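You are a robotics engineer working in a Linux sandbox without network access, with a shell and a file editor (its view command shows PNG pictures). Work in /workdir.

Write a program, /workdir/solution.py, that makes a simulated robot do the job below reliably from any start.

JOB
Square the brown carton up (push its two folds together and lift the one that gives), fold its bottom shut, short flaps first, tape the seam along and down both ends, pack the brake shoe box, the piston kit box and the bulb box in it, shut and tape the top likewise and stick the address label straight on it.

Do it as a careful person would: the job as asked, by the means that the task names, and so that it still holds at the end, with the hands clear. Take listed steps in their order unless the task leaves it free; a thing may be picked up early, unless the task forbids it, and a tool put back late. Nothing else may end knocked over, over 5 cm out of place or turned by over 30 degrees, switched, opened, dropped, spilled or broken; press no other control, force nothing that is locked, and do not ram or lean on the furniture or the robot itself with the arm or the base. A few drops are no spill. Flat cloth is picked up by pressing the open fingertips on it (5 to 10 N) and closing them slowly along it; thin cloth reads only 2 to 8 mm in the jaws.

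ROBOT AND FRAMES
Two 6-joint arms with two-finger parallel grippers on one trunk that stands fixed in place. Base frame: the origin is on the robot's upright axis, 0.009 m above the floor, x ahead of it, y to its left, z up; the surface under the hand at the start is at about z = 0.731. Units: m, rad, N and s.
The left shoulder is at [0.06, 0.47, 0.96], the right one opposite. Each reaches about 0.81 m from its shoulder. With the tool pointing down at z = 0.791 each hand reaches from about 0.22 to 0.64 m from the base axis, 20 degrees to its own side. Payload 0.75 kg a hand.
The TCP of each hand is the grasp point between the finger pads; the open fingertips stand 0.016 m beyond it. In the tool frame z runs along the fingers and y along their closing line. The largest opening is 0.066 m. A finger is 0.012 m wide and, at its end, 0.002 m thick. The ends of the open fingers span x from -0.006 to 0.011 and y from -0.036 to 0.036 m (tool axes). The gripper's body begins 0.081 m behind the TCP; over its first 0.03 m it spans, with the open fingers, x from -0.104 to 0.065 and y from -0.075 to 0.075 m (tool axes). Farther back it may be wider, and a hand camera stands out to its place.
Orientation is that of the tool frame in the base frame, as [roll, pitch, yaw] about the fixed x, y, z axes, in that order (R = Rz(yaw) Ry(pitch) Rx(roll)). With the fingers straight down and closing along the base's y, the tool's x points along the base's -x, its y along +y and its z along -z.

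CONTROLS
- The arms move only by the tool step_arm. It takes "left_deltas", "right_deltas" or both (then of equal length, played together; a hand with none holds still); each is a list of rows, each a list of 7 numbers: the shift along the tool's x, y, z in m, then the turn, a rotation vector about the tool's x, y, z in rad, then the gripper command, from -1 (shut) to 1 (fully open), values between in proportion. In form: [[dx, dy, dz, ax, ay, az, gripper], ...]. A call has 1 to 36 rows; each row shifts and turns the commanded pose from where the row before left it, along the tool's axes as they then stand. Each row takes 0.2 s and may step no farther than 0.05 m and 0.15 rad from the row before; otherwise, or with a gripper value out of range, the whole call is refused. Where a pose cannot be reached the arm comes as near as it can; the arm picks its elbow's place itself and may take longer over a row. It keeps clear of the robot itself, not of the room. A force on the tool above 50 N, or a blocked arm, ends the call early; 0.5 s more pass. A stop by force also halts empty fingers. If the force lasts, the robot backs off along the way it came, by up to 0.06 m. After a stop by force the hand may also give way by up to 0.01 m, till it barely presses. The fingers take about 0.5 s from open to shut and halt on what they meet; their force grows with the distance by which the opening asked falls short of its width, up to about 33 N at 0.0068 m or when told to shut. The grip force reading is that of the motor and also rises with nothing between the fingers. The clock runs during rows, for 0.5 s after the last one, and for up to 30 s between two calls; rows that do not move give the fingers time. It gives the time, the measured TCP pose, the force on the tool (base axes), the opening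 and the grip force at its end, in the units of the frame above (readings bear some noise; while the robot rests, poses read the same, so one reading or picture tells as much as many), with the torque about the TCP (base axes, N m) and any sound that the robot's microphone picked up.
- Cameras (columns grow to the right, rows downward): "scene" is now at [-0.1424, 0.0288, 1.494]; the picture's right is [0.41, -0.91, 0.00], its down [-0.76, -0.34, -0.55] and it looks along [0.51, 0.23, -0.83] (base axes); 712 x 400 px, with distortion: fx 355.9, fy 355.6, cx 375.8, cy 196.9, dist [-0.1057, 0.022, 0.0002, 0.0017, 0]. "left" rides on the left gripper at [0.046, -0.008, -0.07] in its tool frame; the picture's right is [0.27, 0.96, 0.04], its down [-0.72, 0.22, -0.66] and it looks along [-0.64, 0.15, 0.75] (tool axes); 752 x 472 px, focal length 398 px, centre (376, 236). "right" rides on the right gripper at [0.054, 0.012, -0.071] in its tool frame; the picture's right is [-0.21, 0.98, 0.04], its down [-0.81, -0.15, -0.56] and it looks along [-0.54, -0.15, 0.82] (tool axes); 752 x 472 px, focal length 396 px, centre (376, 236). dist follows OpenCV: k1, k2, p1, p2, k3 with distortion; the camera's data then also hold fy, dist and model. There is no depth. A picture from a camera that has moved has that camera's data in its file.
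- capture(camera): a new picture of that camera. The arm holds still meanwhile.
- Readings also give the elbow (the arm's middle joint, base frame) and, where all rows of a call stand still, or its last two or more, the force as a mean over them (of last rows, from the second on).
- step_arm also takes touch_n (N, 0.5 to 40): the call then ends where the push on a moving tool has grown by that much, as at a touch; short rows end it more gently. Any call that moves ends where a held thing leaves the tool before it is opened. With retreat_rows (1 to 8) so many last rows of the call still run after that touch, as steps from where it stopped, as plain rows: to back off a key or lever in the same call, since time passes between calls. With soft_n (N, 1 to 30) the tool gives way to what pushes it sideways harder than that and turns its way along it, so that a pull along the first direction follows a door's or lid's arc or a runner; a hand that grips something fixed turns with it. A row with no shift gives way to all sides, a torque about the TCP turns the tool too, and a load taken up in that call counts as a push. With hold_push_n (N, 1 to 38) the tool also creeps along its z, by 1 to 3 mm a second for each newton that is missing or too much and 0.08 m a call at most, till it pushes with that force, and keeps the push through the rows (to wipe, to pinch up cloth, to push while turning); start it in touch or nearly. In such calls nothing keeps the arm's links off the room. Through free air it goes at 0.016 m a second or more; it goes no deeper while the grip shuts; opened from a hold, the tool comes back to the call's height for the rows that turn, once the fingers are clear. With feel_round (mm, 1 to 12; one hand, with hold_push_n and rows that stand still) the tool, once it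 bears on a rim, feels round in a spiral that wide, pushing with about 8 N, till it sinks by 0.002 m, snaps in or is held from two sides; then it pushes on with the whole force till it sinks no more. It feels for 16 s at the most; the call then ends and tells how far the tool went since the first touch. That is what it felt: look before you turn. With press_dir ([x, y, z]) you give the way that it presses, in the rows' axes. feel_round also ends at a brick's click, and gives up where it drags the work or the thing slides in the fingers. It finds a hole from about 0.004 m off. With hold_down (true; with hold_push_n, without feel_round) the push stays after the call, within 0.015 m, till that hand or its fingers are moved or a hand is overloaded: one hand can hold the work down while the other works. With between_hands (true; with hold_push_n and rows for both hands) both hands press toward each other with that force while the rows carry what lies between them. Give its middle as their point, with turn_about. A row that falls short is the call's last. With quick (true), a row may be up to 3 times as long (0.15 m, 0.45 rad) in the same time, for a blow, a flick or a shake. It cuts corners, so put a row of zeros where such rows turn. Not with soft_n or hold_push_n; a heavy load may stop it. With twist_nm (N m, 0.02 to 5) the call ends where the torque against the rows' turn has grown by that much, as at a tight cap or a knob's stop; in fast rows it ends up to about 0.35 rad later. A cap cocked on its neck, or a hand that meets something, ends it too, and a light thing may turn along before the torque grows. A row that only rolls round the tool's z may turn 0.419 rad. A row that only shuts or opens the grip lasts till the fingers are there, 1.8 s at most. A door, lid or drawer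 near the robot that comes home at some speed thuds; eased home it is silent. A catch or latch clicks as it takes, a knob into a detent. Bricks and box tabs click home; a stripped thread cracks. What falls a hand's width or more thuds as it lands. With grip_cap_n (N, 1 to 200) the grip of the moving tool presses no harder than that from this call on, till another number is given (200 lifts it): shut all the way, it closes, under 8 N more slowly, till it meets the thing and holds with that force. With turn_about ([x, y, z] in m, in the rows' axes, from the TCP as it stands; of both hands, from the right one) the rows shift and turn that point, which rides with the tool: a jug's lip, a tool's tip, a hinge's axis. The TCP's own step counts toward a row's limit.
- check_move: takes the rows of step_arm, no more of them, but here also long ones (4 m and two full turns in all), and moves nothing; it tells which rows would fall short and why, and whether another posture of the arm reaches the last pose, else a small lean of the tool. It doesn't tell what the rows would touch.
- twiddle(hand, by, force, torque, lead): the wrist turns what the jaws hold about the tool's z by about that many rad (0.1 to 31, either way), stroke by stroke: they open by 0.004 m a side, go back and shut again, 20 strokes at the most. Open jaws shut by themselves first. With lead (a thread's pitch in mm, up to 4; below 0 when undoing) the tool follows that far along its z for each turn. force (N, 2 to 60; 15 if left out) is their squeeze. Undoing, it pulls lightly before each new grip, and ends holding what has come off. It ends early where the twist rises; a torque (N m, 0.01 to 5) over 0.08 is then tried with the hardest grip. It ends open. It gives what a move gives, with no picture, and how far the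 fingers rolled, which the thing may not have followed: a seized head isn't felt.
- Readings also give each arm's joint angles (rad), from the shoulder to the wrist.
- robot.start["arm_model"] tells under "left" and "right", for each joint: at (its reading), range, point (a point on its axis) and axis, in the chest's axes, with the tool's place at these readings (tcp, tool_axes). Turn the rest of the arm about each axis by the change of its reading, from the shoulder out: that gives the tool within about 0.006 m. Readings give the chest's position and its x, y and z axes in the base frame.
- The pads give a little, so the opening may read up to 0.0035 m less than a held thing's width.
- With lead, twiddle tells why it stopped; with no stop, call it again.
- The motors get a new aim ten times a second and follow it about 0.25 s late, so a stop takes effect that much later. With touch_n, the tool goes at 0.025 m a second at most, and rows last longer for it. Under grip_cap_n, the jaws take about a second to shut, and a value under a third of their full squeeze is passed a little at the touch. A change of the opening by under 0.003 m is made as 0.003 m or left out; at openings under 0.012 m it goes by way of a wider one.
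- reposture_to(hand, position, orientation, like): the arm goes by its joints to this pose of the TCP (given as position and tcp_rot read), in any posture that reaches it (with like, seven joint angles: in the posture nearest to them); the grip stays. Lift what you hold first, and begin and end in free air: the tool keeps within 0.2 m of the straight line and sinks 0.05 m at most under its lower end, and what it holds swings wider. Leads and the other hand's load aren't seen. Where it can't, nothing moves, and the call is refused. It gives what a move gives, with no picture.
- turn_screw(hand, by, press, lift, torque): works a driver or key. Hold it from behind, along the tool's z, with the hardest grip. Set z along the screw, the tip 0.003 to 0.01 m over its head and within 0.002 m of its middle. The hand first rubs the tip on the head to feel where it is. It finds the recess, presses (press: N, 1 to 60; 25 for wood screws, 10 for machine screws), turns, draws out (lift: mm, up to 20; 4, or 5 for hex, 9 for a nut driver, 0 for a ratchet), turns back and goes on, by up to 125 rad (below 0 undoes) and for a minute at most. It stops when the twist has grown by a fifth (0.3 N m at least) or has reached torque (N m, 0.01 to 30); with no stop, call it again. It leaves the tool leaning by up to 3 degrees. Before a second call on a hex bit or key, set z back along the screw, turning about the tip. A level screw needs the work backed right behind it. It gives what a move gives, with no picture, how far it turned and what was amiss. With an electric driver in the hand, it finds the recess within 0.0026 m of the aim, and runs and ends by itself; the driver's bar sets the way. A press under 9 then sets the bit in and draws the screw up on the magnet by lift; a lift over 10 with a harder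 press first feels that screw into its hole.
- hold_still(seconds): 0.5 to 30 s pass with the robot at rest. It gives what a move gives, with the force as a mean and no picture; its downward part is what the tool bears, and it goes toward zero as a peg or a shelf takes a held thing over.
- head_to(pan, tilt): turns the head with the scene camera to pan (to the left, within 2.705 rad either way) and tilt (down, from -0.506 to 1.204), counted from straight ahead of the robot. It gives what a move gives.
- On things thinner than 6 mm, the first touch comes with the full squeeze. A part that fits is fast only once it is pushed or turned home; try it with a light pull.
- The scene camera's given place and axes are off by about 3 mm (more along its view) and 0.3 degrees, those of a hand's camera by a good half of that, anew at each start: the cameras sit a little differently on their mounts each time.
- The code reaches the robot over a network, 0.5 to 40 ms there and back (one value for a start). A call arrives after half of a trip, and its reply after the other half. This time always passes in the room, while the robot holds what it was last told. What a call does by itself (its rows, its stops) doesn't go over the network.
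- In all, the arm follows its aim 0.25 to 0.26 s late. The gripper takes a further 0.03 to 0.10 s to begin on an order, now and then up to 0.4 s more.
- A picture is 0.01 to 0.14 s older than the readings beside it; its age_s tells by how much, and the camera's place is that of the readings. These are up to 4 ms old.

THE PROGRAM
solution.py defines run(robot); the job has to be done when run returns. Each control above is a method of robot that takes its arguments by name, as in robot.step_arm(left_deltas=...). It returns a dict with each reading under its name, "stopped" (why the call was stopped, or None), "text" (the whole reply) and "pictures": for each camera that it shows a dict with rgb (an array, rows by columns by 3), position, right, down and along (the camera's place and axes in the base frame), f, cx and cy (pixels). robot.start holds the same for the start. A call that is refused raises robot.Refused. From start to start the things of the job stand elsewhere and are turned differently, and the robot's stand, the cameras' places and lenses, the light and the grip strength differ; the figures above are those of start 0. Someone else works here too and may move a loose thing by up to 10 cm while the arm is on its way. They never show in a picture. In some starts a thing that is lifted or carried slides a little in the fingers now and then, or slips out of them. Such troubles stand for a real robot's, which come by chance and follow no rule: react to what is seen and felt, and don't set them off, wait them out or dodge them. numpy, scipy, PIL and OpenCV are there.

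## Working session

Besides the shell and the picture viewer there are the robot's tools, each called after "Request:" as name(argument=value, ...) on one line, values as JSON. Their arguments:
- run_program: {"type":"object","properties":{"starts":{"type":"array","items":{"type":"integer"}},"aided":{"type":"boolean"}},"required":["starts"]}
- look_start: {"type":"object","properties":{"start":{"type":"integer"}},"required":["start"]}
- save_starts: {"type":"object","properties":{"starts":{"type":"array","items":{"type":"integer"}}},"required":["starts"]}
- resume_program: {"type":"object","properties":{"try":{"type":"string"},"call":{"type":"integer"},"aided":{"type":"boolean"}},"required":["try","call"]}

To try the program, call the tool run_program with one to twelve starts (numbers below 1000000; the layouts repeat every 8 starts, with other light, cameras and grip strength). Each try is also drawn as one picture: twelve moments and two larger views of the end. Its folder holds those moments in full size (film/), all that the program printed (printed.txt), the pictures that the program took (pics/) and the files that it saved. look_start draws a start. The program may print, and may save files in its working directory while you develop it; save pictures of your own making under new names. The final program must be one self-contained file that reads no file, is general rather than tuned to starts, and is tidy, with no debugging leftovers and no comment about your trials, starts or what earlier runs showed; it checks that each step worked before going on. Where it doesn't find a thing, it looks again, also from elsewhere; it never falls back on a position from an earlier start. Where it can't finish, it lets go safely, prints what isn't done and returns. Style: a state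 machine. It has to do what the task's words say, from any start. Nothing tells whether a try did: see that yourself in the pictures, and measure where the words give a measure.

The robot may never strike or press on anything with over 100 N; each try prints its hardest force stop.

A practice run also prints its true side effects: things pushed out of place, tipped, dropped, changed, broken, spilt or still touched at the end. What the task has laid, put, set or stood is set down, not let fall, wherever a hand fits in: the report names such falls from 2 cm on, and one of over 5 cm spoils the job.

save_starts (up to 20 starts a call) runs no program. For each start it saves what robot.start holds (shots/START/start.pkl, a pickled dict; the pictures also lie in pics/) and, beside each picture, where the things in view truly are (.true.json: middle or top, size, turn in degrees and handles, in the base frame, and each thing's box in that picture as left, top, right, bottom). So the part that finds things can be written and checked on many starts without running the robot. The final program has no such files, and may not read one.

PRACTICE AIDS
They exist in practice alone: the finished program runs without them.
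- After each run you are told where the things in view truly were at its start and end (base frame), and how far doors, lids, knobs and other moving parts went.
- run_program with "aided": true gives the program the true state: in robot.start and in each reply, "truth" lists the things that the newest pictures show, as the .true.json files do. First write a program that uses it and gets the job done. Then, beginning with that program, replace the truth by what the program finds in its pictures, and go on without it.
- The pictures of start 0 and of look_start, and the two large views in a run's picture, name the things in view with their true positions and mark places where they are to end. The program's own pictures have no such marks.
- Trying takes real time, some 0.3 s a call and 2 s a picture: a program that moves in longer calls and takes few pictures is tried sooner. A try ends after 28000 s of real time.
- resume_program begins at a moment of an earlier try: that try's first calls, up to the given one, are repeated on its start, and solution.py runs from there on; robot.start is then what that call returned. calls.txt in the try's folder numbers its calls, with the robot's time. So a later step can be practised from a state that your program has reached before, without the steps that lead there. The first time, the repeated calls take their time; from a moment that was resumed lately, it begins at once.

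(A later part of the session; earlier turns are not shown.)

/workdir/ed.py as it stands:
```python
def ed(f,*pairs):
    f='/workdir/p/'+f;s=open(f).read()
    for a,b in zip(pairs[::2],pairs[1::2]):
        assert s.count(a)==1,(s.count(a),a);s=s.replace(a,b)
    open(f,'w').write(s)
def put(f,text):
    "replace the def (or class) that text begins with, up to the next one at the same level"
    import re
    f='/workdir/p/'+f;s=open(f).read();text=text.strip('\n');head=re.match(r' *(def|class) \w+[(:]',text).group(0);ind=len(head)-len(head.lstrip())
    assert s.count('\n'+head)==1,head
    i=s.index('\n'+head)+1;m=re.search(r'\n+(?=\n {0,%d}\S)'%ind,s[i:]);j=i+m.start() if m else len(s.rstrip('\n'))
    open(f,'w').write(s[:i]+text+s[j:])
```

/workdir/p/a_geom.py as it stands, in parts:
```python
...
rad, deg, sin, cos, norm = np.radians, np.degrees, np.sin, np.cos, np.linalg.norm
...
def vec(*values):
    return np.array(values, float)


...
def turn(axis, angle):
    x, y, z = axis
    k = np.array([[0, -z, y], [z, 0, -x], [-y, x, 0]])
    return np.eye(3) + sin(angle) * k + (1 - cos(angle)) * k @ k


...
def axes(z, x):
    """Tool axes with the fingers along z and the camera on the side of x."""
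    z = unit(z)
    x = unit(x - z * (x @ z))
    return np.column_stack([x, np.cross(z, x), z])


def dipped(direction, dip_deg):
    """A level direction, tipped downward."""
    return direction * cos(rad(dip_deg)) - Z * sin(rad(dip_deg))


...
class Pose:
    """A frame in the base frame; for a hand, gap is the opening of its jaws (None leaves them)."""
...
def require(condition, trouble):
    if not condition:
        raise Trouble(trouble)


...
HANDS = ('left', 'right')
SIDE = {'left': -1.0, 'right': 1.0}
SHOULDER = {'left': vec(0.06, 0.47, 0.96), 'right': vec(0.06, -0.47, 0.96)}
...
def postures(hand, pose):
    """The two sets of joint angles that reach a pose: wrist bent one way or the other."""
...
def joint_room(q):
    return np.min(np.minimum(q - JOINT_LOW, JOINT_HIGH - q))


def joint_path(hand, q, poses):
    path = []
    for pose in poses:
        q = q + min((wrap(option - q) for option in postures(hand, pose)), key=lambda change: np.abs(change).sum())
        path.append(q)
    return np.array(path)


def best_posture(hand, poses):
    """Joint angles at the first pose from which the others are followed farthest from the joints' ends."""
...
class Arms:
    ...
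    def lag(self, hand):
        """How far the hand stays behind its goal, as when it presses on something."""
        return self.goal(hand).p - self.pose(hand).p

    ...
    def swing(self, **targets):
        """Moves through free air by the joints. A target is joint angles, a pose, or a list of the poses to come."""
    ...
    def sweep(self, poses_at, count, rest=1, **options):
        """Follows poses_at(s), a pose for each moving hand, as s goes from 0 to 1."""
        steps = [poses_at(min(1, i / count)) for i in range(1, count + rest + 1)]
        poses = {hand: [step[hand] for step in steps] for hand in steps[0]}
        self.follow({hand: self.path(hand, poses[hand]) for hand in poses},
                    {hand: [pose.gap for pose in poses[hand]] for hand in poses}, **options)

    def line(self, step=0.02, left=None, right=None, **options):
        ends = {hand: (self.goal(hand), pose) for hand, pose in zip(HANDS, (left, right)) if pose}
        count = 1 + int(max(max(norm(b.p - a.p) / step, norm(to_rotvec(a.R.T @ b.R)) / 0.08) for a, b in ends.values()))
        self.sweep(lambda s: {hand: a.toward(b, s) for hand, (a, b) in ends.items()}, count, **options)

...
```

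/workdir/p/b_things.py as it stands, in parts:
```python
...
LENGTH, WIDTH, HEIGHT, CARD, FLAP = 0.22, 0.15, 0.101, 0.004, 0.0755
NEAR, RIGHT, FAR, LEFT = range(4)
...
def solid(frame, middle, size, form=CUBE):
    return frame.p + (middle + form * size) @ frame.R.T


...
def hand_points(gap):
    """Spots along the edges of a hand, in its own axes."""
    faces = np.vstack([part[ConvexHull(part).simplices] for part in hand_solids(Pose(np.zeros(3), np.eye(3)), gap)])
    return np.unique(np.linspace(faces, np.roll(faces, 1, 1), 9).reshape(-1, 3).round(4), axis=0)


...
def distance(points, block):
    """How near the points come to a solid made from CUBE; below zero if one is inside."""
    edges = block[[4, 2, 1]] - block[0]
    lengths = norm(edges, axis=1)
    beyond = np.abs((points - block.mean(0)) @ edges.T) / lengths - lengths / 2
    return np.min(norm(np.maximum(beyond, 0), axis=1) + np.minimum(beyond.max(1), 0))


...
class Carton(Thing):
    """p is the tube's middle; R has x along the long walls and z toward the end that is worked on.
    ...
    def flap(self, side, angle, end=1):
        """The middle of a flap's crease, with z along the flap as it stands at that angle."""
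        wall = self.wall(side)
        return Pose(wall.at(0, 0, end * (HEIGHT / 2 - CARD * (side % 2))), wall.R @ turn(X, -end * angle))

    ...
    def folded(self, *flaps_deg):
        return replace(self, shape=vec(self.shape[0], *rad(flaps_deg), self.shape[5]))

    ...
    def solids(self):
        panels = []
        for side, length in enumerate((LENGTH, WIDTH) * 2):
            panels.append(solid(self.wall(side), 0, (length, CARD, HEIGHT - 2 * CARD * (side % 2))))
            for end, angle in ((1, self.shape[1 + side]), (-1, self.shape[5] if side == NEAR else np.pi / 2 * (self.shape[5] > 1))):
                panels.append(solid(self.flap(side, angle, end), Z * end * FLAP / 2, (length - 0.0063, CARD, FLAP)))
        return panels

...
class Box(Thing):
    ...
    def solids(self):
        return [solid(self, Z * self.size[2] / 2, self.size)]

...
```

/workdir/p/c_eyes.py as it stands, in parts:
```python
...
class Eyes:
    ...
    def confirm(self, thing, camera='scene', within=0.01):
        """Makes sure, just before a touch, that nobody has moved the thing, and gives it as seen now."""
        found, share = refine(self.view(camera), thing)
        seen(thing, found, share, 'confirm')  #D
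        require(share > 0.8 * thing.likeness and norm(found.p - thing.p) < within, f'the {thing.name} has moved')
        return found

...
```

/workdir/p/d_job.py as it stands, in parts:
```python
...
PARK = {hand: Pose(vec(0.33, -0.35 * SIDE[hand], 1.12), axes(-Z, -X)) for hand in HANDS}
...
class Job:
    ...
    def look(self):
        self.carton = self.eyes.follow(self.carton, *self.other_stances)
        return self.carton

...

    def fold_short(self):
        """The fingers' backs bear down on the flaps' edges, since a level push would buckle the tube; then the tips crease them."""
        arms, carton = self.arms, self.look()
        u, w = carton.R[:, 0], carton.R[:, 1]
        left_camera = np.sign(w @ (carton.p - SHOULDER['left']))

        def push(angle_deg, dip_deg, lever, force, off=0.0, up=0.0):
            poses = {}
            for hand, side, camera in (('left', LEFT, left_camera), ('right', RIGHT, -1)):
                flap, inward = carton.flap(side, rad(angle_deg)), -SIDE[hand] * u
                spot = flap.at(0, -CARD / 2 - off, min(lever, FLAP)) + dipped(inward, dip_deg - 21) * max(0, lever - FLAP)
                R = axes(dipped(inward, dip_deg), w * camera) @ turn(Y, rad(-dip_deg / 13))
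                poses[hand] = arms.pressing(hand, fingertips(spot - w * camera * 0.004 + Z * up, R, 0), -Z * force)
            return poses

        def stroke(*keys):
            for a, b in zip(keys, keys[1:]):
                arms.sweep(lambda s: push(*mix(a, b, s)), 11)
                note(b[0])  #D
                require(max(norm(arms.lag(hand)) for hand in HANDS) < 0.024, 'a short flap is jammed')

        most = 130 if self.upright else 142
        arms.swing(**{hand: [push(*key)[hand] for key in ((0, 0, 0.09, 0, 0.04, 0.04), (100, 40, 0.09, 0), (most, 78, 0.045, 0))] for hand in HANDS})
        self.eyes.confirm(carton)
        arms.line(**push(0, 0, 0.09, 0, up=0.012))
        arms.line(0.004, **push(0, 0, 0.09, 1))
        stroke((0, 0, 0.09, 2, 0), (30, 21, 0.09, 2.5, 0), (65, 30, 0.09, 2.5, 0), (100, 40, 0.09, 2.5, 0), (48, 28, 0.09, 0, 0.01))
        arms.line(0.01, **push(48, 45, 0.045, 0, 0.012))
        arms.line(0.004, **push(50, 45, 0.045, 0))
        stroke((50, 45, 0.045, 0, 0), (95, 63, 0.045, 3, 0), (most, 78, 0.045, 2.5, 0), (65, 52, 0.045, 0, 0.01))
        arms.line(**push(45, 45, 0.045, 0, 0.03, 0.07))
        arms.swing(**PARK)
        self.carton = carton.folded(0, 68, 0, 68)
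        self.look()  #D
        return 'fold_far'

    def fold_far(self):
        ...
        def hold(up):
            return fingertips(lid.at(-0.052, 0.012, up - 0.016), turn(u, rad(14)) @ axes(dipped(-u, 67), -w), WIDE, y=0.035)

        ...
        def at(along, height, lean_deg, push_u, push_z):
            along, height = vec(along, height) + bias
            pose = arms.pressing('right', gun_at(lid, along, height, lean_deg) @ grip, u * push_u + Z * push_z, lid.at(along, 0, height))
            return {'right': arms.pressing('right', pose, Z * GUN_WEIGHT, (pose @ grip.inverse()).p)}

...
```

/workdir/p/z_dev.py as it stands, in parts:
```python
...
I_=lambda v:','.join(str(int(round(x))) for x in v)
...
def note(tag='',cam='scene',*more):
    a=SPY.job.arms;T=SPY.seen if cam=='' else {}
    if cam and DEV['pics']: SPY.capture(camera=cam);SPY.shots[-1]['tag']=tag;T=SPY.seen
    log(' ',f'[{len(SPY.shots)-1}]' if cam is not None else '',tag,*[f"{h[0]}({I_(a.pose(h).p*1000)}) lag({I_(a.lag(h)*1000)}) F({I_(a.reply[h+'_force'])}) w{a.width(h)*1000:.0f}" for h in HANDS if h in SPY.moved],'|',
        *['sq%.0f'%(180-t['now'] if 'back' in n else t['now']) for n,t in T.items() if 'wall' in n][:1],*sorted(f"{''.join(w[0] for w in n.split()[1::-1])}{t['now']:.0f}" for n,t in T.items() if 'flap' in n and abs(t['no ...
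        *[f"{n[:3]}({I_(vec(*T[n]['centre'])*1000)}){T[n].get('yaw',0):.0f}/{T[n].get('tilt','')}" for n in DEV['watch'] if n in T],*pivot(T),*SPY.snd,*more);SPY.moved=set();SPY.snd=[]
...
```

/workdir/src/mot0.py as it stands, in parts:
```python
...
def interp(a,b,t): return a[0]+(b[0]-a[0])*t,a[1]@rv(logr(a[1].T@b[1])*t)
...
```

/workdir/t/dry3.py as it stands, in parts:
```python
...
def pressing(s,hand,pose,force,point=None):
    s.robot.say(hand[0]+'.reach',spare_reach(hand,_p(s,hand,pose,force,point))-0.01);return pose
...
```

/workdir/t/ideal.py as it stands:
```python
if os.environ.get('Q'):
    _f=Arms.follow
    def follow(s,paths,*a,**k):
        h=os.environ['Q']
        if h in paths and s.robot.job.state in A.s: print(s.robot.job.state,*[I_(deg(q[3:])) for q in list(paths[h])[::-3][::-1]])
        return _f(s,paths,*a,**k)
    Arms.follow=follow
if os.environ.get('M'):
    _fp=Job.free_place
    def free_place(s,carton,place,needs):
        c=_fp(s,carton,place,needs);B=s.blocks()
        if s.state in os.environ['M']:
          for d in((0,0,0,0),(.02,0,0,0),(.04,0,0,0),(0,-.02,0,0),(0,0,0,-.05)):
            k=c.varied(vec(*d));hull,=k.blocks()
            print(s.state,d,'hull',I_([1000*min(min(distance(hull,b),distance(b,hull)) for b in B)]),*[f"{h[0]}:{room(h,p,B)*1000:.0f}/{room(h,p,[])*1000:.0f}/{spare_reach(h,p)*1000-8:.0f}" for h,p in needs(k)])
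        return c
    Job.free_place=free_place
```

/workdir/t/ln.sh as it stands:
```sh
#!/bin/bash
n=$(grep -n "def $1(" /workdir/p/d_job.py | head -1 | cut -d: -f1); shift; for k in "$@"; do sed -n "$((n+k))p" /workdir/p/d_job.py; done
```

```bash
cd /workdir && cat t/fs.py; cat ed.py; cat t/dry3.py | head -80; ./LB 099_start23 200 | tail -25
```

```text
exec(open('/workdir/t/h.py').read())
c=Carton(np.zeros(3),np.eye(3),rad([90,0,0,0,0,0]));S=c.solids();HP=hand_points(0.0);u,w=X,Y
FG=np.vstack(hand_solids(Pose(np.zeros(3),np.eye(3)),0)[:2])
def pose(a,dip,tw,lean,cam,beyond):
    R=axes(dipped(-u,dip),w*cam)@turn(Y,rad(-lean));R=max((R@turn(Z,rad(tw*s)) for s in(1,-1)),key=lambda R:-R[0,0])
    side=np.sign(R[0,1]-R[2,1]);k=beyond/0.046
    loc=vec(-0.004-0.013*k,side*(0.002+0.018*k),0.016-beyond)
    return Pose(c.flap(RIGHT,rad(a)).at(0,-CARD/2,FLAP)-R@loc,R)
for a in(130,140):
  for tw in(20,30,40):
    for lean in(0,8):
      o=[]
      for dip in(a-66,a-62,a-58):
        P=pose(a,dip,tw,lean,-1,0.012);V=solid(P,0,1,HP);body=V[HP[:,2]<-0.025]
        o.append(f"dip{dip}: long {min(distance(V,S[k]) for k in(0,1,6,7))*1000:.0f} own {min(distance(body,S[3]),distance(body,c.folded(0,a,0,a).solids()[4]))*1000:.0f} mid {V[:,0].min()*1000:.0f} low {V[:,2].min()*1000+52:.0f}")
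      print(a,tw,lean,' | '.join(o))
def ed(f,*pairs):
    f='/workdir/p/'+f;s=open(f).read()
    for a,b in zip(pairs[::2],pairs[1::2]):
        assert s.count(a)==1,(s.count(a),a);s=s.replace(a,b)
    open(f,'w').write(s)
def put(f,text):
    "replace the def (or class) that text begins with, up to the next one at the same level"
    import re
    f='/workdir/p/'+f;s=open(f).read();text=text.strip('\n');head=re.match(r' *(def|class) \w+[(:]',text).group(0);ind=len(head)-len(head.lstrip())
    assert s.count('\n'+head)==1,head
    i=s.index('\n'+head)+1;m=re.search(r'\n+(?=\n {0,%d}\S)'%ind,s[i:]);j=i+m.start() if m else len(s.rstrip('\n'))
    open(f,'w').write(s[:i]+text+s[j:])
# offline dry run with collision check on the layouts. dry3.py [layouts] [-s state,..] [-t mm] [-v]
exec(open('/workdir/t/h.py').read())
import argparse;from scipy.spatial import ConvexHull,cKDTree
ap=argparse.ArgumentParser();ap.add_argument('L',nargs='?',default='01234567');ap.add_argument('-s');ap.add_argument('-t',type=float,default=10);ap.add_argument('-v',action='store_true');ap.add_argument('-x');ap.add_argument('-k',action='store_true');A=ap.parse_args()
m.note=lambda *a,**k:None;m.checkpoint=lambda j:None;m.log=lambda *a:os.environ.get('G') and a[0] in os.environ['G'].split(',') and print(*a);m.tape_runs=lambda *a:True;m.SPY=types.SimpleNamespace(snd=[])
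if A.x: exec(A.x,m.__dict__)
def dense(V,step):
    out=[V]
    for a,b,c in V[ConvexHull(V).simplices]:
        n=int(max(norm(b-a),norm(c-a),norm(c-b))/step)+1;out.append([a+(b-a)*i/n+(c-a)*j/n for i in range(n+1) for j in range(n+1-i)])
    out=np.vstack(out);_,i=np.unique(np.round(out/step).astype(int),axis=0,return_index=True);return np.vstack([V,out[i]])
O=Pose(np.zeros(3),np.eye(3));HS=[dense(v,0.012) for v in hand_solids(O,0)];NAMES=['f','f','rail','cam','motor','wrist']
def layout(n):
    T={t['name']:t for f in glob.glob(f'/workdir/shots/{n+8}/pics/*.true.json')+glob.glob(f'/workdir/shots/{n}/pics/*.true.json') for t in json.load(open(f))['things']}
    X_=json.load(open('/workdir/t/extra.json')).get(str(n),{});T={**T,**X_};T.setdefault('carton leaflet',dict(centre=[0.8,-0.13,0.86],yaw=-92));z=T['bulb box']['foot_top_z'][0]
    P=lambda k,h,d=0:(vec(*T[k]['centre'][:2],z+h),turn(Z,rad(T[k]['yaw']+d)))
    T['brown carton']['centre'][2]=z+0.002;lab=Label(*P('address label',FEEDER_HEIGHT,90));lf=Pose(*P('carton leaflet',0,90))
    return dict(carton=flat_truth(T),table=Pose(vec([.27,.22,.32,.22,.27,.32,.27,.27][n],0,z),lf.R),gun=Gun(*P('red tape gun',0.029)),label=lab,leaf=lf,
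        boxes=[Box(*P(k,0),T[k]['size'][0]/BOXES[k][1][0],k) for k in BOXES])
class Mock:
    class Refused(Exception): pass
    def __init__(s,n):
        s.start=pickle.load(open(f'/workdir/shots/{n}/start.pkl','rb'));s.W=layout(n);s.q={h:np.delete(s.start[h+'_joint angles'],2) for h in HANDS};s.g={h:WIDE for h in HANDS};s.cmd={h:forward(h,s.q[h]) for h in HANDS};s.worst={};s.t=0;s.held={}
    def rep(s):
        if s.g['left']>0.01: s.held={}
        if s.t>1500: raise Trouble('loop')
        r=dict(s.start,stopped=None,text='heard: rip');a=s.job.arms
        for h in HANDS: r[h+'_joint angles']=list(np.insert(a.aim[h],2,0));r[h+'_gripper_width']=s.width(h)
        return r
    def width(s,h):
        st=s.job.state
        return max(s.g[h],s.job.boxes[0].size[1] if h=='left' and s.g[h]<0.001 and st in('pick_box','place_box','fetch_box') else 0.022 if h=='right' and st in('take_gun','right_gun','tape','put_gun') else 0.003 if st in('fold_far','fold_near') else 0)
    def say(s,key,d):
        if d*1000<A.t:
            f=[x for x in traceback.extract_stack() if x.filename=='s' and hasattr(Job,x.name) and x.name!='run'][-1]
            key=(s.job.state+'^'*s.job.upright,key);s.worst[key]=min(s.worst.get(key,(9,)),(d,f.lineno-getattr(Job,f.name).__code__.co_firstlineno))
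    def pts(s,h):
        P=forward(h,s.q[h]);g=s.width(h);out=[(n,P.p+(V+Y*g/2*k)@P.R.T) for n,V,k in zip(NAMES,HS,(-1,1,0,0,0,0))];st=s.job.state
        fa=arm_solids(h,s.q[h],g)[6];out.append(('arm',np.vstack([fa[::2]+(fa[1::2]-fa[::2])*t for t in np.linspace(0,0.92,12)])))
        if s.g[h]<0.001 and h=='right' and st in('take_gun','right_gun','tape','put_gun'):
            G=P@GUN_GRIP.inverse();G=Gun(G.p,G.R);out+=[('GUN',np.vstack(G.solids())),('ROLLER',solid(G,GUN_ROLLER,(.025,.025,.058),DRUM))]
            if st!='tape' and 'swing' in [x.name for x in traceback.extract_stack()]:
                dr=rad(50) if st!='put_gun' else max(0,rad(50)-np.arccos(-P.R[2,2]));G=P@GUN_GRIP.inverse()@nudge(vec(0,0,0,0,dr,0),GUN_GRIP.p);out.append(('DROOP',np.vstack([Gun(G.p,G.R).solids()[1],solid(G,GUN_ROLLER,(.025,.025,.058),DRUM)])))
        if s.g[h]<0.001 and h=='left' and st in('pick_box','place_box','fetch_box'):
            b=s.job.boxes[0];loc=s.held.setdefault(b.name,(dense(b.solids()[0],0.015)-P.p)@P.R);out.append(('BOX',P.p+loc@P.R.T))
        return out
    def check(s,hands):
        j=s.job;W=s.W;st=j.state;z=W['table'].p[2];c=j.carton or W['carton']
        if A.s and st not in A.s.split(',') or A.k: return
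        P={h:s.pts(h) for h in HANDS};lf=W['leaf']
        obs=[('leaf',solid(Pose(lf.at(-0.096,0,0),lf.R@turn(Y,rad(36))),Z*0.163,(0.004,0.42,0.327))),('deck',solid(O,(-0.13,0,0.54),(0.6,1.2,0.6))),('table',solid(W['table'],(0.3,0,-0.1),(0.6,2,0.2))),('fence',solid(lf,(-0.3,0.73,0.1),(0.8,0.2,0.54)))]
        obs+=[('feeder',b) for b in W['label'].blocks()[:1 if 'label' in st else 2]]+[(b.name[:3],b.solids()[0]) for b in (j.boxes[st in('pick_box','place_box','fetch_box'):] if j.table else W['boxes'])]
        if st not in('take_gun','right_gun','tape','put_gun'): obs+=[('gun',b) for b in W['gun'].blocks()]
        carrying=[x.name for x in traceback.extract_stack()]
        if not('carry' in carrying and 'swing' not in carrying) and st!='square':
            cs=c.solids();obs+=[('wall',b) for b in cs[::3]]
            if 'swing' in carrying or 'box' in st: obs+=[('flap',b) for b in cs[1::3]]
        for h in hands:
            al=np.vstack([v for n,v in P[h]])
            for on,B in obs:
                if distance(al,B)*1000<A.t:
                    for n,V in P[h]:
                        if on=='table' and (n in('GUN','ROLLER','BOX') or st=='square') or on=='wall' and n in('f','ROLLER','BOX') and 'swing' not in carrying: continue
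                        s.say(f'{h[0]}.{n}-{on}',distance(V,B))
        L,R=P.values();tr=cKDTree(np.vstack([v for n,v in L]));own=np.concatenate([[n]*len(v) for n,v in L])
        for n,V in R:
            d,i=tr.query(V,distance_upper_bound=0.05)
            if d.min()<0.05: s.say(f'r.{n}-l.{own[i[d.argmin()]]}',d.min()-0.006)
    def step_arm(s,**k):
        hs=[h for h in HANDS if h+'_deltas' in k];N=len(k[hs[0]+'_deltas']);assert N<=36;s.t+=N*0.2+0.5
        for i in range(N):
            for h in hs:
                r=np.array(k[h+'_deltas'][i]);P=s.cmd[h];P=s.cmd[h]=Pose(P.at(*r[:3]),P.R@from_rotvec(r[3:6]));q=joint_path(h,s.q[h],[P])[0];assert abs(r[6])<=1
                if not A.s or s.job.state in A.s:
                    if s.t>6: s.say(h[0]+'.reach',spare_reach(h,P)-0.01)
                    s.say(h[0]+'.q%d'%(1+np.minimum(q-JOINT_LOW,JOINT_HIGH-q).argmin()),deg(joint_room(q))/1000);s.say(h[0]+'.jump',(0.45-np.abs(q-s.q[h]).max())/10)
                s.q[h]=q;s.g[h]=0.033*(r[6]+1)
            if i%2==0 or i==N-1: s.check(hs)
        if A.v and (not A.s or s.job.state in A.s): print(s.job.state,*[f'{h[0]} {I_(deg(s.q[h]))}' for h in hs])
        return s.rep()
  [60] look carto(412,-84,858,-72) by(48,-66,-4) 90,28,90,39,88,2 0.84 | sq90 bb39 bf30 bl86 br85 add(654,95,808)-104/0
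== 11 fold_far call 193 t=366
  [61] look carto(412,-85,858,-72) by(0,0,0) 89,27,94,39,88,2 0.83 | sq90 bb39 bf30 bl86 br85 add(654,95,808)-104/0
  [62] held l(419,23,956) lag(0,1,-3) w3 r(424,-66,1037) lag(-1,-1,0) w66 | sq90 bb40 bf30 bl86 br86 add(654,95,808)-104/0
  [63] 44 l(415,23,953) lag(0,0,-2) w3 | sq90 bb44 bf30 bl86 br86 add(654,95,808)-104/0
== 12 fold_near call 206 t=388
  [64] look carto(408,-83,858,-71) by(-4,2,0) 90,28,88,74,88,3 0.91 | sq90 bb74 bf30 bl89 add(654,95,808)-104/0
  [65] near r(365,-86,925) lag(1,-8,-12) w0 | sq92 bb74 bf90 bl90 add(654,95,808)-104/0 0
== 13 hold_flaps call 219 t=412
  [66] look carto(412,-92,858,-71) by(4,-9,1) 92,90,90,41,90,1 0.98 | sq92 bb39 bf90 bl90 br90 add(654,95,808)-104/0
  [67] pinned l(432,-29,933) lag(-6,0,-14) w0 | sq92 bb89 bf90 bl90 add(654,95,808)-104/0
  [68] open l(406,-38,936) lag(-5,0,-11) w52 | sq92 bb90 bf90 bl90 add(654,95,808)-104/0
  [69] pressed l(403,-38,932) lag(-8,3,-29) w52 | sq92 bb90 bf90 bl90 add(654,95,808)-104/0 3
== 14 take_gun call 236 t=442
  [70] look tape (412,-528,761,-114) by(1,-30,-2) 0 0.95 | sq92 bb90 bf90 bl90 br90 tf2 add(654,95,808)-104/0
  [71] look tape (413,-525,761,-114) by(1,3,0) 0 0.81 | sq92 bb90 bf90 bl90 br90 tf2 add(654,95,808)-104/0 confirm
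   around r(413,-480,769) lag(1,-1,2) w34 |
== 15 right_gun call 244 t=457
  [72] look carto(407,-95,858,-71) by(-5,-3,0) 91,88,91,92,90,5 0.95 | sq92 bb90 bf90 bl90 br90 tf2 add(654,95,808)-104/0 droop-0
  [73] beside r(439,-245,1039) lag(0,2,9) w22 | sq92 bb90 bf90 bl90 br90 tf2 add(654,95,808)-104/0 droop0
  [74] righted r(440,-246,1042) lag(1,2,6) w22 | sq92 bb90 bf90 bl90 br90 tf2 add(654,95,808)-104/0 droop0
== 16 tape call 255 t=476
  [75] look carto(407,-94,858,-70) by(0,0,0) 91,88,93,93,90,5 0.95 | sq92 bb90 bf90 bl90 br90 tf2 add(654,95,808)-104/0 droop0
  [76] TROUBLE it found no way there; nothing moved r(622,-394,1240) lag(-41,-38,-100) w22 | sq92 bb90 bf90 bl90 br90 tf2 add(654,95,808)-104/0 droop-0
== 17 recover call 258 t=478
```

```bash
cd /workdir && for s in 20 24 26; do awk '/fold_short call/{f=1} /fold_near call/{if(f)exit} f' runs/099_start$s/log.txt | sed 's/add(.*//' | cut -c1-190; done
```

```text
== 5 fold_short call 110 t=194
  [41] look carto(388,-94,872,-67) by(1,0,0) 89,-1,1,2,0,1 0.86 l(329,350,1121) lag(1,0,-1) F(0,-1,-5) w66 r(329,-350,1119) lag(1,0,1) F(4,2,3) w66 | sq90 
  [42] look carto(388,-94,872,-67) by(0,0,0) 89,-1,1,2,1,1 0.87 l(320,47,1039) lag(0,0,0) F(1,-1,4) w0 r(457,-233,1040) lag(0,-1,-1) F(-9,0,1) w0 | sq90 
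  [43] 30 l(350,-27,994) lag(0,1,-8) F(-5,9,4) w0 r(426,-161,994) lag(-1,0,-7) F(2,0,3) w0 | sq89 bl29 br29 
  [44] 65 l(363,-57,962) lag(0,1,-8) F(-5,6,5) w0 r(412,-129,960) lag(0,-3,-5) F(1,2,6) w0 | sq89 bl63 br66 
  [45] 100 l(366,-65,916) lag(-1,2,-8) F(-8,9,4) w0 r(408,-122,914) lag(1,-3,-4) F(-2,0,7) w0 | sq89 bl98 br101 
  [46] 48 l(356,-40,981) lag(-1,1,3) F(6,-10,-4) w0 r(422,-148,982) lag(0,-1,2) F(0,1,-5) w0 | sq89 bl50 br52 
  [47] 95 l(354,-29,931) lag(-3,1,-5) F(-6,10,0) w0 r(424,-159,936) lag(0,-2,-8) F(-4,-4,14) w0 | sq87 bl89 br93 
  [48] 142 l(354,-22,905) lag(-6,5,-8) F(0,1,-2) w0 r(426,-152,930) lag(2,-19,-32) F(-3,4,35) w0 | sq87 bl110 br139 tb2 tf-2
  [49] TROUBLE a short flap is jammed | sq87 bl110 br139 tb2 tf-2
== 6 recover call 132 t=231
== 7 check_place call 143 t=258
  [50] look carto(367,-44,872,-74) by(-22,50,-8) 87,-3,16,2,4,0 0.84 l(330,349,1121) lag(0,1,-1) F(4,-2,5) w66 r(329,-349,1121) lag(1,-1,-1) F(8,2,3) w0 | sq87 bl65 br76 
== 8 shift call 144 t=258
  [51] look carto(366,-43,872,-74) by(0,1,0) 87,-3,25,2,5,0 0.95 | sq87 bl65 br76 
  [52] look carto(367,-43,872,-74) by(0,0,0) 87,-3,29,2,5,0 0.94 l(320,120,1007) lag(1,0,1) F(2,-2,4) w43 r(411,-205,1008) lag(1,-2,0) F(0,0,3) w43 | sq87 bl65 br76 
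   squeezed l(331,82,908) lag(-1,-6,6) F(-8,18,-7) w43 r(402,-168,908) lag(-9,12,3) F(6,-15,-6) w44 |
  [53] lifted l(331,82,928) lag(-2,-6,9) F(-5,18,-8) w43 r(403,-168,930) lag(-10,11,4) F(6,-15,-7) w44 | sq89 bl65 br76 
  [54] moved l(349,38,930) lag(-2,-6,7) F(-10,23,3) w43 r(433,-207,932) lag(-10,12,1) F(-3,-15,2) w44 | sq89 bl65 br76 
  [55] look carto(392,-87,872,-71) by(25,-43,4) 88,-2,32,2,5,1 0.92 l(330,350,1120) lag(0,0,0) F(1,-2,-7) w43 r(331,-349,1121) lag(-1,-1,-1) F(2,0,-5) w43 | sq89 bl65 br76 
== 9 true_up call 164 t=297
  [56] look carto(390,-86,872,-71) by(-1,0,0) 88,-2,34,1,10,2 0.92 | sq89 bl65 br76 
  [57] true l(346,36,888) lag(0,-4,4) F(-6,10,-4) w66 r(435,-209,886) lag(-6,8,3) F(8,-8,-5) w66 | sq92 bl65 br76 
== 10 fold_short call 178 t=326
  [58] look carto(391,-85,872,-70) by(0,1,1) 89,-2,34,2,11,1 0.91 l(329,349,1121) lag(1,1,-1) F(1,-1,-5) w66 r(331,-349,1123) lag(-1,-1,-3) F(5,2,1) w66 | sq89 bl65 br76 
  [59] look carto(391,-86,872,-70) by(1,0,0) 89,-2,35,2,12,1 0.91 l(331,59,1039) lag(0,0,0) F(2,-1,4) w0 r(450,-228,1040) lag(0,-2,0) F(-7,0,1) w0 | sq89 bl65 br76 
  [60] 30 l(356,-16,986) lag(0,0,0) F(-5,8,0) w0 r(426,-154,986) lag(-2,-2,0) F(6,2,-4) w0 | sq89 bl65 br76 
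  [61] 65 l(368,-45,955) lag(-1,-1,-1) F(-6,9,3) w0 r(413,-123,954) lag(0,-2,0) F(1,1,4) w0 | sq89 bl70 br76 
  [62] 100 l(370,-54,912) lag(-1,0,-4) F(-6,9,3) w0 r(413,-116,913) lag(-3,-2,-4) F(2,-1,6) w0 | sq88 bl102 br102 
  [63] 48 l(361,-29,981) lag(0,0,3) F(5,-10,-3) w0 r(421,-140,982) lag(-1,-2,2) F(0,1,-6) w0 | sq87 bl65 br76 
  [64] 95 l(359,-17,931) lag(-2,0,-4) F(-8,11,0) w0 r(425,-152,930) lag(-2,-2,-2) F(-6,-4,2) w0 | sq87 bl97 br100
  [65] 142 l(356,-9,903) lag(-1,3,-7) F(-6,9,0) w0 r(425,-160,900) lag(0,-5,-2) F(0,1,5) w0 | sq87 bl136 br144
  [66] 65 l(354,-7,958) lag(-1,0,3) F(8,-12,1) w0 r(427,-163,958) lag(0,-1,3) F(7,5,-2) w0 | sq87 bl74 br86 
  [67] look carto(391,-83,872,-69) by(0,3,0) 87,-2,74,2,68,1 0.93 l(330,350,1120) lag(0,0,0) F(1,-1,-5) w0 r(330,-349,1119) lag(0,-1,1) F(8,3,4) w0 | sq87 bl74 br86 
== 11 fold_far call 206 t=377
  [68] look carto(390,-83,872,-69) by(0,0,0) 87,-2,79,2,68,1 0.92 | sq87 bl74 br86 
  [69] held l(427,34,981) lag(0,1,-1) F(-4,5,2) w3 r(401,-62,914) lag(-1,-3,-4) F(1,1,6) w66 | sq87 bl101 br100 
  [70] 44 l(393,22,970) lag(-3,-1,-6) F(2,1,6) w4 | sq87 bb36 bl102 br100 
== 5 fold_short call 109 t=200
  [40] look carto(412,-68,857,-71) by(0,-2,0) 92,0,3,3,-2,0 0.94 l(330,351,1121) lag(0,-1,-1) F(1,0,-5) w66 r(331,-350,1121) lag(-1,0,-1) F(9,3,4) w66 | sq92 
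  [41] look carto(412,-67,857,-71) by(0,0,0) 92,-1,3,3,-1,0 0.93 l(351,77,1023) lag(0,0,1) F(2,-1,5) w0 r(473,-211,1025) lag(0,-1,-1) F(-12,-2,1) w0 | sq92 
  [42] 30 l(381,2,980) lag(-1,1,-9) F(-5,7,4) w0 r(446,-138,980) lag(-3,0,-9) F(4,-1,2) w0 | sq92 bl30 br28 tb2 
  [43] 65 l(391,-29,946) lag(0,2,-8) F(-4,6,5) w0 r(431,-107,946) lag(-1,-2,-8) F(1,0,6) w0 | sq92 bl65 br65 
  [44] 100 l(395,-36,899) lag(-1,2,-6) F(-8,8,4) w0 r(429,-100,899) lag(-1,-2,-6) F(2,0,5) w0 | sq92 bl101 br101 
  [45] 48 l(385,-10,967) lag(0,0,2) F(6,-8,-3) w0 r(440,-125,965) lag(-1,-1,4) F(1,2,-6) w0 | sq91 bl52 br52 
  [46] 95 l(383,2,917) lag(-2,0,-6) F(-6,9,3) w0 r(444,-136,919) lag(-3,-1,-7) F(-6,-5,4) w0 | sq88 bl96 br94 
  [47] 142 l(379,10,888) lag(-2,3,-7) F(-5,8,1) w0 r(446,-143,890) lag(-1,-5,-8) F(-9,-6,4) w0 | sq88 bl137 br140 
  [48] 65 l(378,11,944) lag(0,1,2) F(7,-10,0) w0 r(447,-146,943) lag(-1,-1,3) F(10,6,-3) w0 | sq88 bl72 br74 
  [49] look carto(413,-64,857,-69) by(1,4,2) 87,-2,73,2,68,1 0.96 l(330,350,1123) lag(0,0,-3) F(2,-2,-3) w0 r(332,-350,1121) lag(-2,0,-1) F(7,2,3) w0 | sq88 bl72 br74 
== 6 fold_far call 137 t=251
  [50] look carto(412,-64,857,-69) by(-1,0,0) 87,-1,77,1,68,2 0.97 | sq88 bl72 br74 
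  [51] held l(447,53,965) lag(1,1,0) F(-4,3,1) w3 r(422,-42,902) lag(-1,-3,-7) F(2,2,7) w66 | sq88 bl98 br97 
  [52] 44 l(414,42,953) lag(-3,-2,-5) F(3,-1,6) w4 | sq88 bb37 bl99 br98 tf2 
== 5 fold_short call 109 t=190
  [41] look carto(407,-66,859,-68) by(-1,-1,2) 89,-1,1,1,-1,1 0.92 l(330,350,1120) lag(0,0,0) F(1,0,-3) w66 r(331,-350,1118) lag(-1,0,2) F(8,2,3) w66 | sq90 
  [42] look carto(407,-66,859,-68) by(0,0,0) 89,-2,1,1,0,1 0.91 l(342,76,1025) lag(0,1,1) F(1,-1,4) w0 r(472,-208,1025) lag(0,-1,1) F(-10,-2,1) w0 | sq90 
  [43] 30 l(371,3,980) lag(0,1,-7) F(-5,9,4) w0 r(443,-134,981) lag(-1,-1,-8) F(6,1,4) w0 | sq90 bl31 br28 
  [44] 65 l(383,-28,948) lag(0,1,-8) F(-4,7,5) w0 r(430,-101,947) lag(0,-4,-6) F(3,3,7) w0 | sq90 bl65 br66 
  [45] 100 l(386,-36,903) lag(0,2,-7) F(-5,6,5) w0 r(426,-95,901) lag(1,-2,-5) F(2,0,8) w0 | sq90 bl101 br101 
  [46] 48 l(377,-9,967) lag(0,0,4) F(6,-8,-4) w0 r(437,-121,966) lag(1,-1,5) F(-1,1,-6) w0 | sq90 bl51 br52 
  [47] 95 l(374,1,921) lag(-1,1,-8) F(-7,10,3) w0 r(442,-133,920) lag(-2,0,-6) F(-7,-6,3) w0 | sq88 bl95 br96 
  [48] 142 l(370,11,892) lag(-1,2,-8) F(-6,8,2) w0 r(444,-139,890) lag(0,-5,-6) F(1,2,6) w0 | sq88 bl140 br137 
  [49] 65 l(368,12,946) lag(0,0,3) F(7,-10,-1) w0 r(445,-143,944) lag(1,0,4) F(8,5,-2) w0 | sq87 bl74 br72 
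  [50] look carto(408,-65,859,-67) by(0,0,1) 87,-1,69,1,68,1 0.94 l(330,350,1122) lag(0,0,-2) F(2,-2,-6) w0 r(329,-350,1120) lag(1,0,0) F(8,4,4) w0 | sq87 bl74 br72 
== 6 fold_far call 137 t=240
  [51] look carto(408,-65,859,-67) by(0,0,0) 87,-1,69,1,68,1 0.94 | sq87 bl74 br72 
  [52] held l(441,53,969) lag(-1,0,-2) F(-5,5,2) w3 r(416,-44,903) lag(1,-3,-5) F(0,3,7) w66 | sq89 bl100 br98 
  [53] 44 l(407,38,957) lag(-2,0,-6) F(2,0,8) w5 | sq87 bb34 bl101 br98 
```

```bash
cd /workdir && export PYTHONPATH=. OPENBLAS_NUM_THREADS=1 && python3 - <<'E'
from ed import *
put('d_job.py','''
    def fold_short(self):
        """The fingers' backs bear down on the flaps' edges, since a level push would buckle the tube; the flaps spring back by half."""
        arms, carton = self.arms, self.look()
        u, w = carton.R[:, 0], carton.R[:, 1]
        left_camera = np.sign(w @ (carton.p - SHOULDER['left']))

        def push(angle_deg, force=0.0, off=0.0):
            dip_deg, twist_deg = (np.interp(angle_deg, [0, 30, 65, 100, 130], keys) for keys in ([0, 21, 33, 45, 68], [0, 0, 20, 40, 42]))
            poses = {}
            for hand, side, camera in (('left', LEFT, left_camera), ('right', RIGHT, -1)):
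                inward, edge = -SIDE[hand] * u, carton.flap(side, rad(angle_deg)).at(0, -CARD / 2, FLAP)
                R = axes(dipped(inward, dip_deg), w * camera + dipped(inward, dip_deg - 90) * np.tan(rad(twist_deg)))
                pose = Pose(edge + Z * off + R @ vec(0.007, 0.0065 * np.sign(R[2, 1]), -0.003), R, 0)
                poses[hand] = arms.pressing(hand, pose, dipped(inward, dip_deg + 69) * force)
            return poses

        stops = (0, 30, 65, 100, 122 if self.upright else 130, 60)
        arms.swing(**{hand: [push(angle_deg, 0, 0.05 * (angle_deg == 0))[hand] for angle_deg in stops] for hand in HANDS})
        self.eyes.confirm(carton)
        arms.line(**push(0, 0, 0.012))
        arms.line(0.004, **push(0, 1.5))
        for a, b in zip(stops, stops[1:]):
            arms.sweep(lambda s: push(a + (b - a) * s, 2.5) if b > a else push(a + (b - a) * s, 0, 0.012 * s), 11)
            note(b)  #D
            require(max(norm(arms.lag(hand)) for hand in HANDS) < 0.024, 'a short flap is jammed')
        arms.line(**push(30, 0, 0.06))
        arms.swing(**PARK)
        self.carton = carton.folded(0, 65, 0, 65)
        self.look()  #D
        return 'fold_far'
''')
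ed('d_job.py',"lid.at(-0.052, 0.012, up - 0.016)","lid.at(-0.052 - 0.15 * min(up, 0.06), 0.012, up - 0.016)")
E
./mk2 >/dev/null; python3 t/dry3.py 01234567 -s fold_short,fold_far -t 8 2>&1 | cut -c1-400
```

```text
Traceback (most recent call last):
  File "/workdir/t/dry3.py", line 2, in <module>
    exec(open('/workdir/t/h.py').read())
    ~~~~^^^^^^^^^^^^^^^^^^^^^^^^^^^^^^^^
  File "<string>", line 3, in <module>
  File "s", line 7, in <module>
ModuleNotFoundError: No module named 'cv2'
```

```bash
cd /workdir && echo $PYTHONPATH; export OPENBLAS_NUM_THREADS=1; time python3 t/dry3.py 01234567 -s fold_short,fold_far -t 8 2>&1 | cut -c1-400
```

```text
L0 t=912 views 18 (410,-70,-72) (413,-80,-75) (317,-60,-80) (415,-85,-66)
  fold_short: l.q4 4@22
  fold_short^: l.q4 4@22
L1 t=928 views 20 (380,-115,-72) (380,-80,-86) (333,-40,-100) (355,-40,-66)
  square: r.reach 4@55
  fold_short: l.q4 1@22
  fold_short^: l.q4 4@22, l.jump -14@22
  tape^: r.reach -1@46
L2 t=932 views 18 (410,-70,-72) (397,-80,-86) (367,-20,-90) (415,-85,-66)
  fold_short: l.q4 4@22
  fold_short^: l.q4 4@22
L3 t=918 views 20 (400,-55,-72) (397,-53,-86) (350,-40,-100) (415,-40,-63)
  square: r.reach 4@55
  fold_short: l.q4 4@22
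  fold_short^: l.q4 5@22, l.jump 3@22
L4 t=933 views 16 (380,-100,-72) (380,-80,-86) (300,-60,-90) (415,-85,-66)
  fold_short: l.q4 1@22
  fold_short^: l.q4 4@22
L5 t=961 views 18 (390,-85,-72) (380,-80,-86) (367,-40,-90) (415,-85,-66)
  fold_short: l.q4 2@22
  fold_short^: l.q4 4@22
L6 t=938 views 16 (410,-85,-72) (380,-107,-86) (317,-40,-80) (415,-85,-66)
  square: l.reach 4@45
  fold_short: l.q4 3@22
  fold_short^: l.q4 4@22
L7 t=927 views 16 (410,-100,-69) (380,-80,-86) (300,-80,-90) (415,-85,-66)
  fold_short: l.q4 1@22
  fold_short^: l.q4 4@22
real	0m35.628s
user	1m9.393s
sys	0m0.162s
```

```bash
cd /workdir && export OPENBLAS_NUM_THREADS=1; python3 t/dry3.py 01 -s fold_short -t 8 -v 2>&1 | cut -c1-200; cat > t/fs2.py <<'E'
exec(open('/workdir/t/h.py').read())
for p,yaw,z in(((410,-70),-72,.858),((380,-115),-72,.858),((415,-85),-66,.785),((355,-40),-66,.785),((415,-40),-60,.785),((355,-130),-66,.785)):
  c=Carton(vec(p[0]/1000,p[1]/1000,z),turn(Z,rad(yaw)),rad([90,0,0,0,0,0]));u,w=c.R[:,0],c.R[:,1]
  for hand,side in(('left',LEFT),):
   for camera in(1,-1):
    P=[]
    for a in np.r_[0:131:5]:
        dip,tw=(np.interp(a,[0,30,65,100,130],k) for k in([0,21,33,45,68],[0,0,20,40,42]));inw=-SIDE[hand]*u
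        R=axes(dipped(inw,dip),w*camera+dipped(inw,dip-90)*np.tan(rad(tw)));P.append(Pose(c.flap(side,rad(a)).at(0,-.002,FLAP)+R@vec(.007,.0065*np.sign(R[2,1]),-.003),R))
    for q in postures(hand,P[0]):
        J=joint_path(hand,q,P);print(p,yaw,'w.%.0f'%(1000*w@(c.p-SHOULDER[hand])),camera,'room %.0f'%deg(joint_room(J)),' | '.join(I_(deg(J[i,3:])) for i in(0,6,13,20,26)))
E
python3 t/fs2.py
```

```text
fold_short l 41,4,106,-20,11,-32
fold_short l 51,13,115,-32,-43,-66 r 7,21,102,84,99,-34
fold_short l 51,18,117,-28,-49,-70 r 7,26,104,83,98,-40
fold_short l 51,20,117,-28,-50,-72 r 7,27,104,83,98,-42
fold_short l 54,20,102,-62,-19,-37 r 15,19,103,70,82,-31
fold_short l 56,28,87,-124,-16,6 r 22,19,102,62,71,-5
fold_short l 58,35,78,-156,-26,18 r 27,21,101,52,62,21
fold_short l 59,46,56,-174,-57,33 r 34,23,97,26,57,44
fold_short l 56,25,88,-121,-16,7 r 21,18,101,63,73,-7
fold_short l 54,15,97,-92,-17,-5 r 15,14,98,69,85,-22
fold_short l 52,14,96,-88,-11,-3
fold_short l 24,-11,91,0,100,24 r 24,-11,91,0,100,24
fold_short l 39,2,116,-9,11,-34
fold_short l 52,13,137,-16,-61,-82 r 18,33,98,86,94,-42
fold_short l 52,21,137,-15,-68,-84 r 18,38,98,86,94,-46
fold_short l 52,24,136,-15,-71,-85 r 18,40,98,86,94,-48
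fold_short l 54,17,125,-21,-32,-76 r 25,32,98,74,76,-38
fold_short l 56,23,113,-34,-15,-82 r 32,32,96,67,65,-10
fold_short l 57,29,104,-107,-6,-29 r 37,35,94,56,56,17
fold_short l 58,34,93,-171,-25,34 r 41,36,91,36,51,36
fold_short l 56,20,114,-35,-15,-79 r 31,30,96,67,67,-13
fold_short l 54,8,122,-30,-22,-66 r 25,25,96,72,78,-29
fold_short l 51,7,120,-28,-11,-58
fold_short l 24,-11,91,0,100,24 r 24,-11,91,0,100,24
L0 t=912 views 18 (410,-70,-72) (413,-80,-75) (317,-60,-80) (415,-85,-66)
  fold_short: l.q4 4@22
  fold_short^: l.q4 4@22
L1 t=928 views 20 (380,-115,-72) (380,-80,-86) (333,-40,-100) (355,-40,-66)
  square: r.reach 4@55
  fold_short: l.q4 1@22
  fold_short^: l.q4 4@22, l.jump -14@22
  tape^: r.reach -1@46
(410, -70) -72 w.166 1 room -30 144,57,112 | 116,27,142 | 74,19,164 | 37,24,180 | 9,51,205
(410, -70) -72 w.166 1 room 4 -36,-57,-68 | -64,-27,-38 | -106,-19,-16 | -143,-24,0 | -171,-51,25
(410, -70) -72 w.166 -1 room 28 146,57,-70 | 119,26,-41 | 75,18,24 | 37,24,81 | 9,51,109
(410, -70) -72 w.166 -1 room -115 -34,-57,110 | -61,-26,139 | -105,-18,204 | -143,-24,261 | -171,-51,289
(380, -115) -72 w.124 1 room -37 153,53,107 | 124,21,137 | 64,15,178 | 26,24,195 | 6,54,212
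(380, -115) -72 w.124 1 room 1 -27,-53,-73 | -56,-21,-43 | -116,-15,-2 | -154,-24,15 | -174,-54,32
(380, -115) -72 w.124 -1 room 19 156,53,-75 | 128,20,-46 | 64,14,38 | 26,23,96 | 6,54,117
(380, -115) -72 w.124 -1 room -122 -24,-53,105 | -52,-20,134 | -116,-14,218 | -154,-23,276 | -174,-54,297
(415, -85) -66 w.99 1 room -39 160,64,99 | 149,28,112 | 116,12,126 | 40,13,182 | 6,43,214
(415, -85) -66 w.99 1 room 1 -20,-64,-81 | -31,-28,-68 | -64,-12,-54 | -140,-13,2 | -174,-43,34
(415, -85) -66 w.99 -1 room 12 163,64,-82 | 153,28,-71 | 119,12,-17 | 40,13,83 | 6,43,118
(415, -85) -66 w.99 -1 room -123 -17,-64,98 | -27,-28,109 | -61,-12,163 | -140,-13,263 | -174,-43,298
(355, -40) -66 w.62 1 room -41 165,73,94 | 160,35,102 | 150,17,94 | 93,6,131 | 6,31,216
(355, -40) -66 w.62 1 room 1 -15,-73,-86 | -20,-35,-78 | -30,-17,-86 | -87,-6,-49 | -174,-31,36
(355, -40) -66 w.62 -1 room 7 168,74,-87 | 164,35,-80 | 154,17,-49 | 94,6,30 | 5,31,120
(355, -40) -66 w.62 -1 room -125 -12,-74,93 | -16,-35,100 | -26,-17,131 | -86,-6,210 | -175,-31,300
(415, -40) -60 w.52 1 room -44 168,69,94 | 163,31,101 | 149,13,96 | 52,6,173 | 4,36,219
(415, -40) -60 w.52 1 room -1 -12,-69,-86 | -17,-31,-79 | -31,-13,-84 | -128,-6,-7 | -176,-36,39
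(415, -40) -60 w.52 -1 room 4 171,69,-87 | 167,31,-81 | 153,13,-48 | 51,6,74 | 4,36,123
(415, -40) -60 w.52 -1 room -128 -9,-69,93 | -13,-31,99 | -27,-13,132 | -129,-6,254 | -176,-36,303
(355, -130) -66 w.25 1 room -49 174,62,93 | 170,25,97 | 149,6,99 | 12,11,216 | 1,44,224
(355, -130) -66 w.25 1 room -4 -6,-62,-87 | -10,-25,-83 | -31,-6,-81 | -168,-11,36 | -179,-44,44
(355, -130) -66 w.25 -1 room -2 177,62,-88 | 174,25,-86 | 157,6,-49 | 11,11,118 | 1,44,129
(355, -130) -66 w.25 -1 room -134 -3,-62,92 | -6,-25,94 | -23,-6,131 | -169,-11,298 | -179,-44,309
```

```bash
cd /workdir && export OPENBLAS_NUM_THREADS=1; cat > t/fs2.py <<'E'
exec(open('/workdir/t/h.py').read())
HP=hand_points(0.0)
for p,yaw,z in(((410,-70),-72,.858),((380,-115),-80,.858),((415,-85),-66,.785),((355,-40),-66,.785),((415,-40),-56,.785),((355,-130),-60,.785)):
  c=Carton(vec(p[0]/1000,p[1]/1000,z),turn(Z,rad(yaw)),rad([90,0,0,0,0,0]));u,w=c.R[:,0],c.R[:,1];S=c.solids()
  for hand,side in(('left',LEFT),('right',RIGHT)):
    P=[]
    for a in np.r_[0:131:5]:
        dip,tw,sw=(np.interp(a,[0,30,65,100,130],k) for k in([0,21,33,45,68],[0,0,25,45,42],[10,12,14,12,0]));inw=turn(Z,SIDE[hand]*rad(sw*(hand=='left')))@(-SIDE[hand]*u)
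        R=axes(dipped(inw,dip),-w+dipped(inw,dip-90)*np.tan(rad(tw)));P.append(Pose(c.flap(side,rad(a)).at(0,-.002,FLAP)+R@vec(.007,.0065*np.sign(R[2,1]),-.003),R))
    J=joint_path(hand,best_posture(hand,P),P);print(p,yaw,hand[0],'room %.0f'%deg(joint_room(J)),' | '.join(I_(deg(J[i,3:])) for i in(0,6,13,20,26)),'min q5 %.0f'%deg(abs(J[:,4]).min()),'flap',I_([1000*min(distance(solid(Q,0,1,HP),S[k]) for k in(0,1,6,7)) for Q in P[16::2]]))
E
python3 t/fs2.py
```

```text
(410, -70) -72 l room 28 130,61,-60 | 99,38,-25 | 71,35,30 | 46,34,72 | 9,51,109 min q5 34 flap 12,10,3,7,9,7
(410, -70) -72 r room 32 86,94,-39 | 72,79,-28 | 63,69,4 | 52,62,31 | 24,59,49 min q5 59 flap 8,10,8,7,7,7
(380, -115) -80 l room 22 123,62,-54 | 92,42,-18 | 66,40,34 | 44,41,73 | 10,57,105 min q5 40 flap 12,10,3,7,9,7
(380, -115) -80 r room 34 87,92,-49 | 76,74,-35 | 68,62,-2 | 57,53,27 | 27,49,51 min q5 49 flap 8,10,8,7,7,7
(415, -85) -66 l room 19 146,66,-74 | 124,35,-47 | 90,26,14 | 54,23,68 | 6,43,118 min q5 23 flap 12,10,3,7,9,7
(415, -85) -66 r room 22 81,100,-43 | 69,83,-36 | 62,72,-6 | 53,63,20 | 27,54,36 min q5 54 flap 8,10,8,7,7,7
(355, -40) -66 l room 25 150,74,-81 | 136,39,-59 | 112,26,-9 | 80,17,42 | 5,31,120 min q5 16 flap 12,10,3,7,9,7
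(355, -40) -66 r room 28 86,94,-50 | 75,75,-40 | 68,64,-7 | 58,55,20 | 28,48,43 min q5 48 flap 8,10,8,7,7,7
(415, -40) -56 l room 13 162,69,-83 | 147,33,-64 | 117,19,-8 | 66,13,62 | 1,35,131 min q5 13 flap 12,10,3,7,9,7
(415, -40) -56 r room 10 82,105,-30 | 66,90,-28 | 58,80,0 | 48,72,24 | 25,64,35 min q5 64 flap 8,10,8,7,7,7
(355, -130) -60 l room 3 172,63,-86 | 158,26,-69 | 110,12,4 | 33,13,100 | -3,45,138 min q5 10 flap 12,10,3,7,9,7
(355, -130) -60 r room 21 73,105,-50 | 64,87,-45 | 60,74,-16 | 53,62,8 | 30,49,25 min q5 49 flap 8,10,8,7,7,7
```

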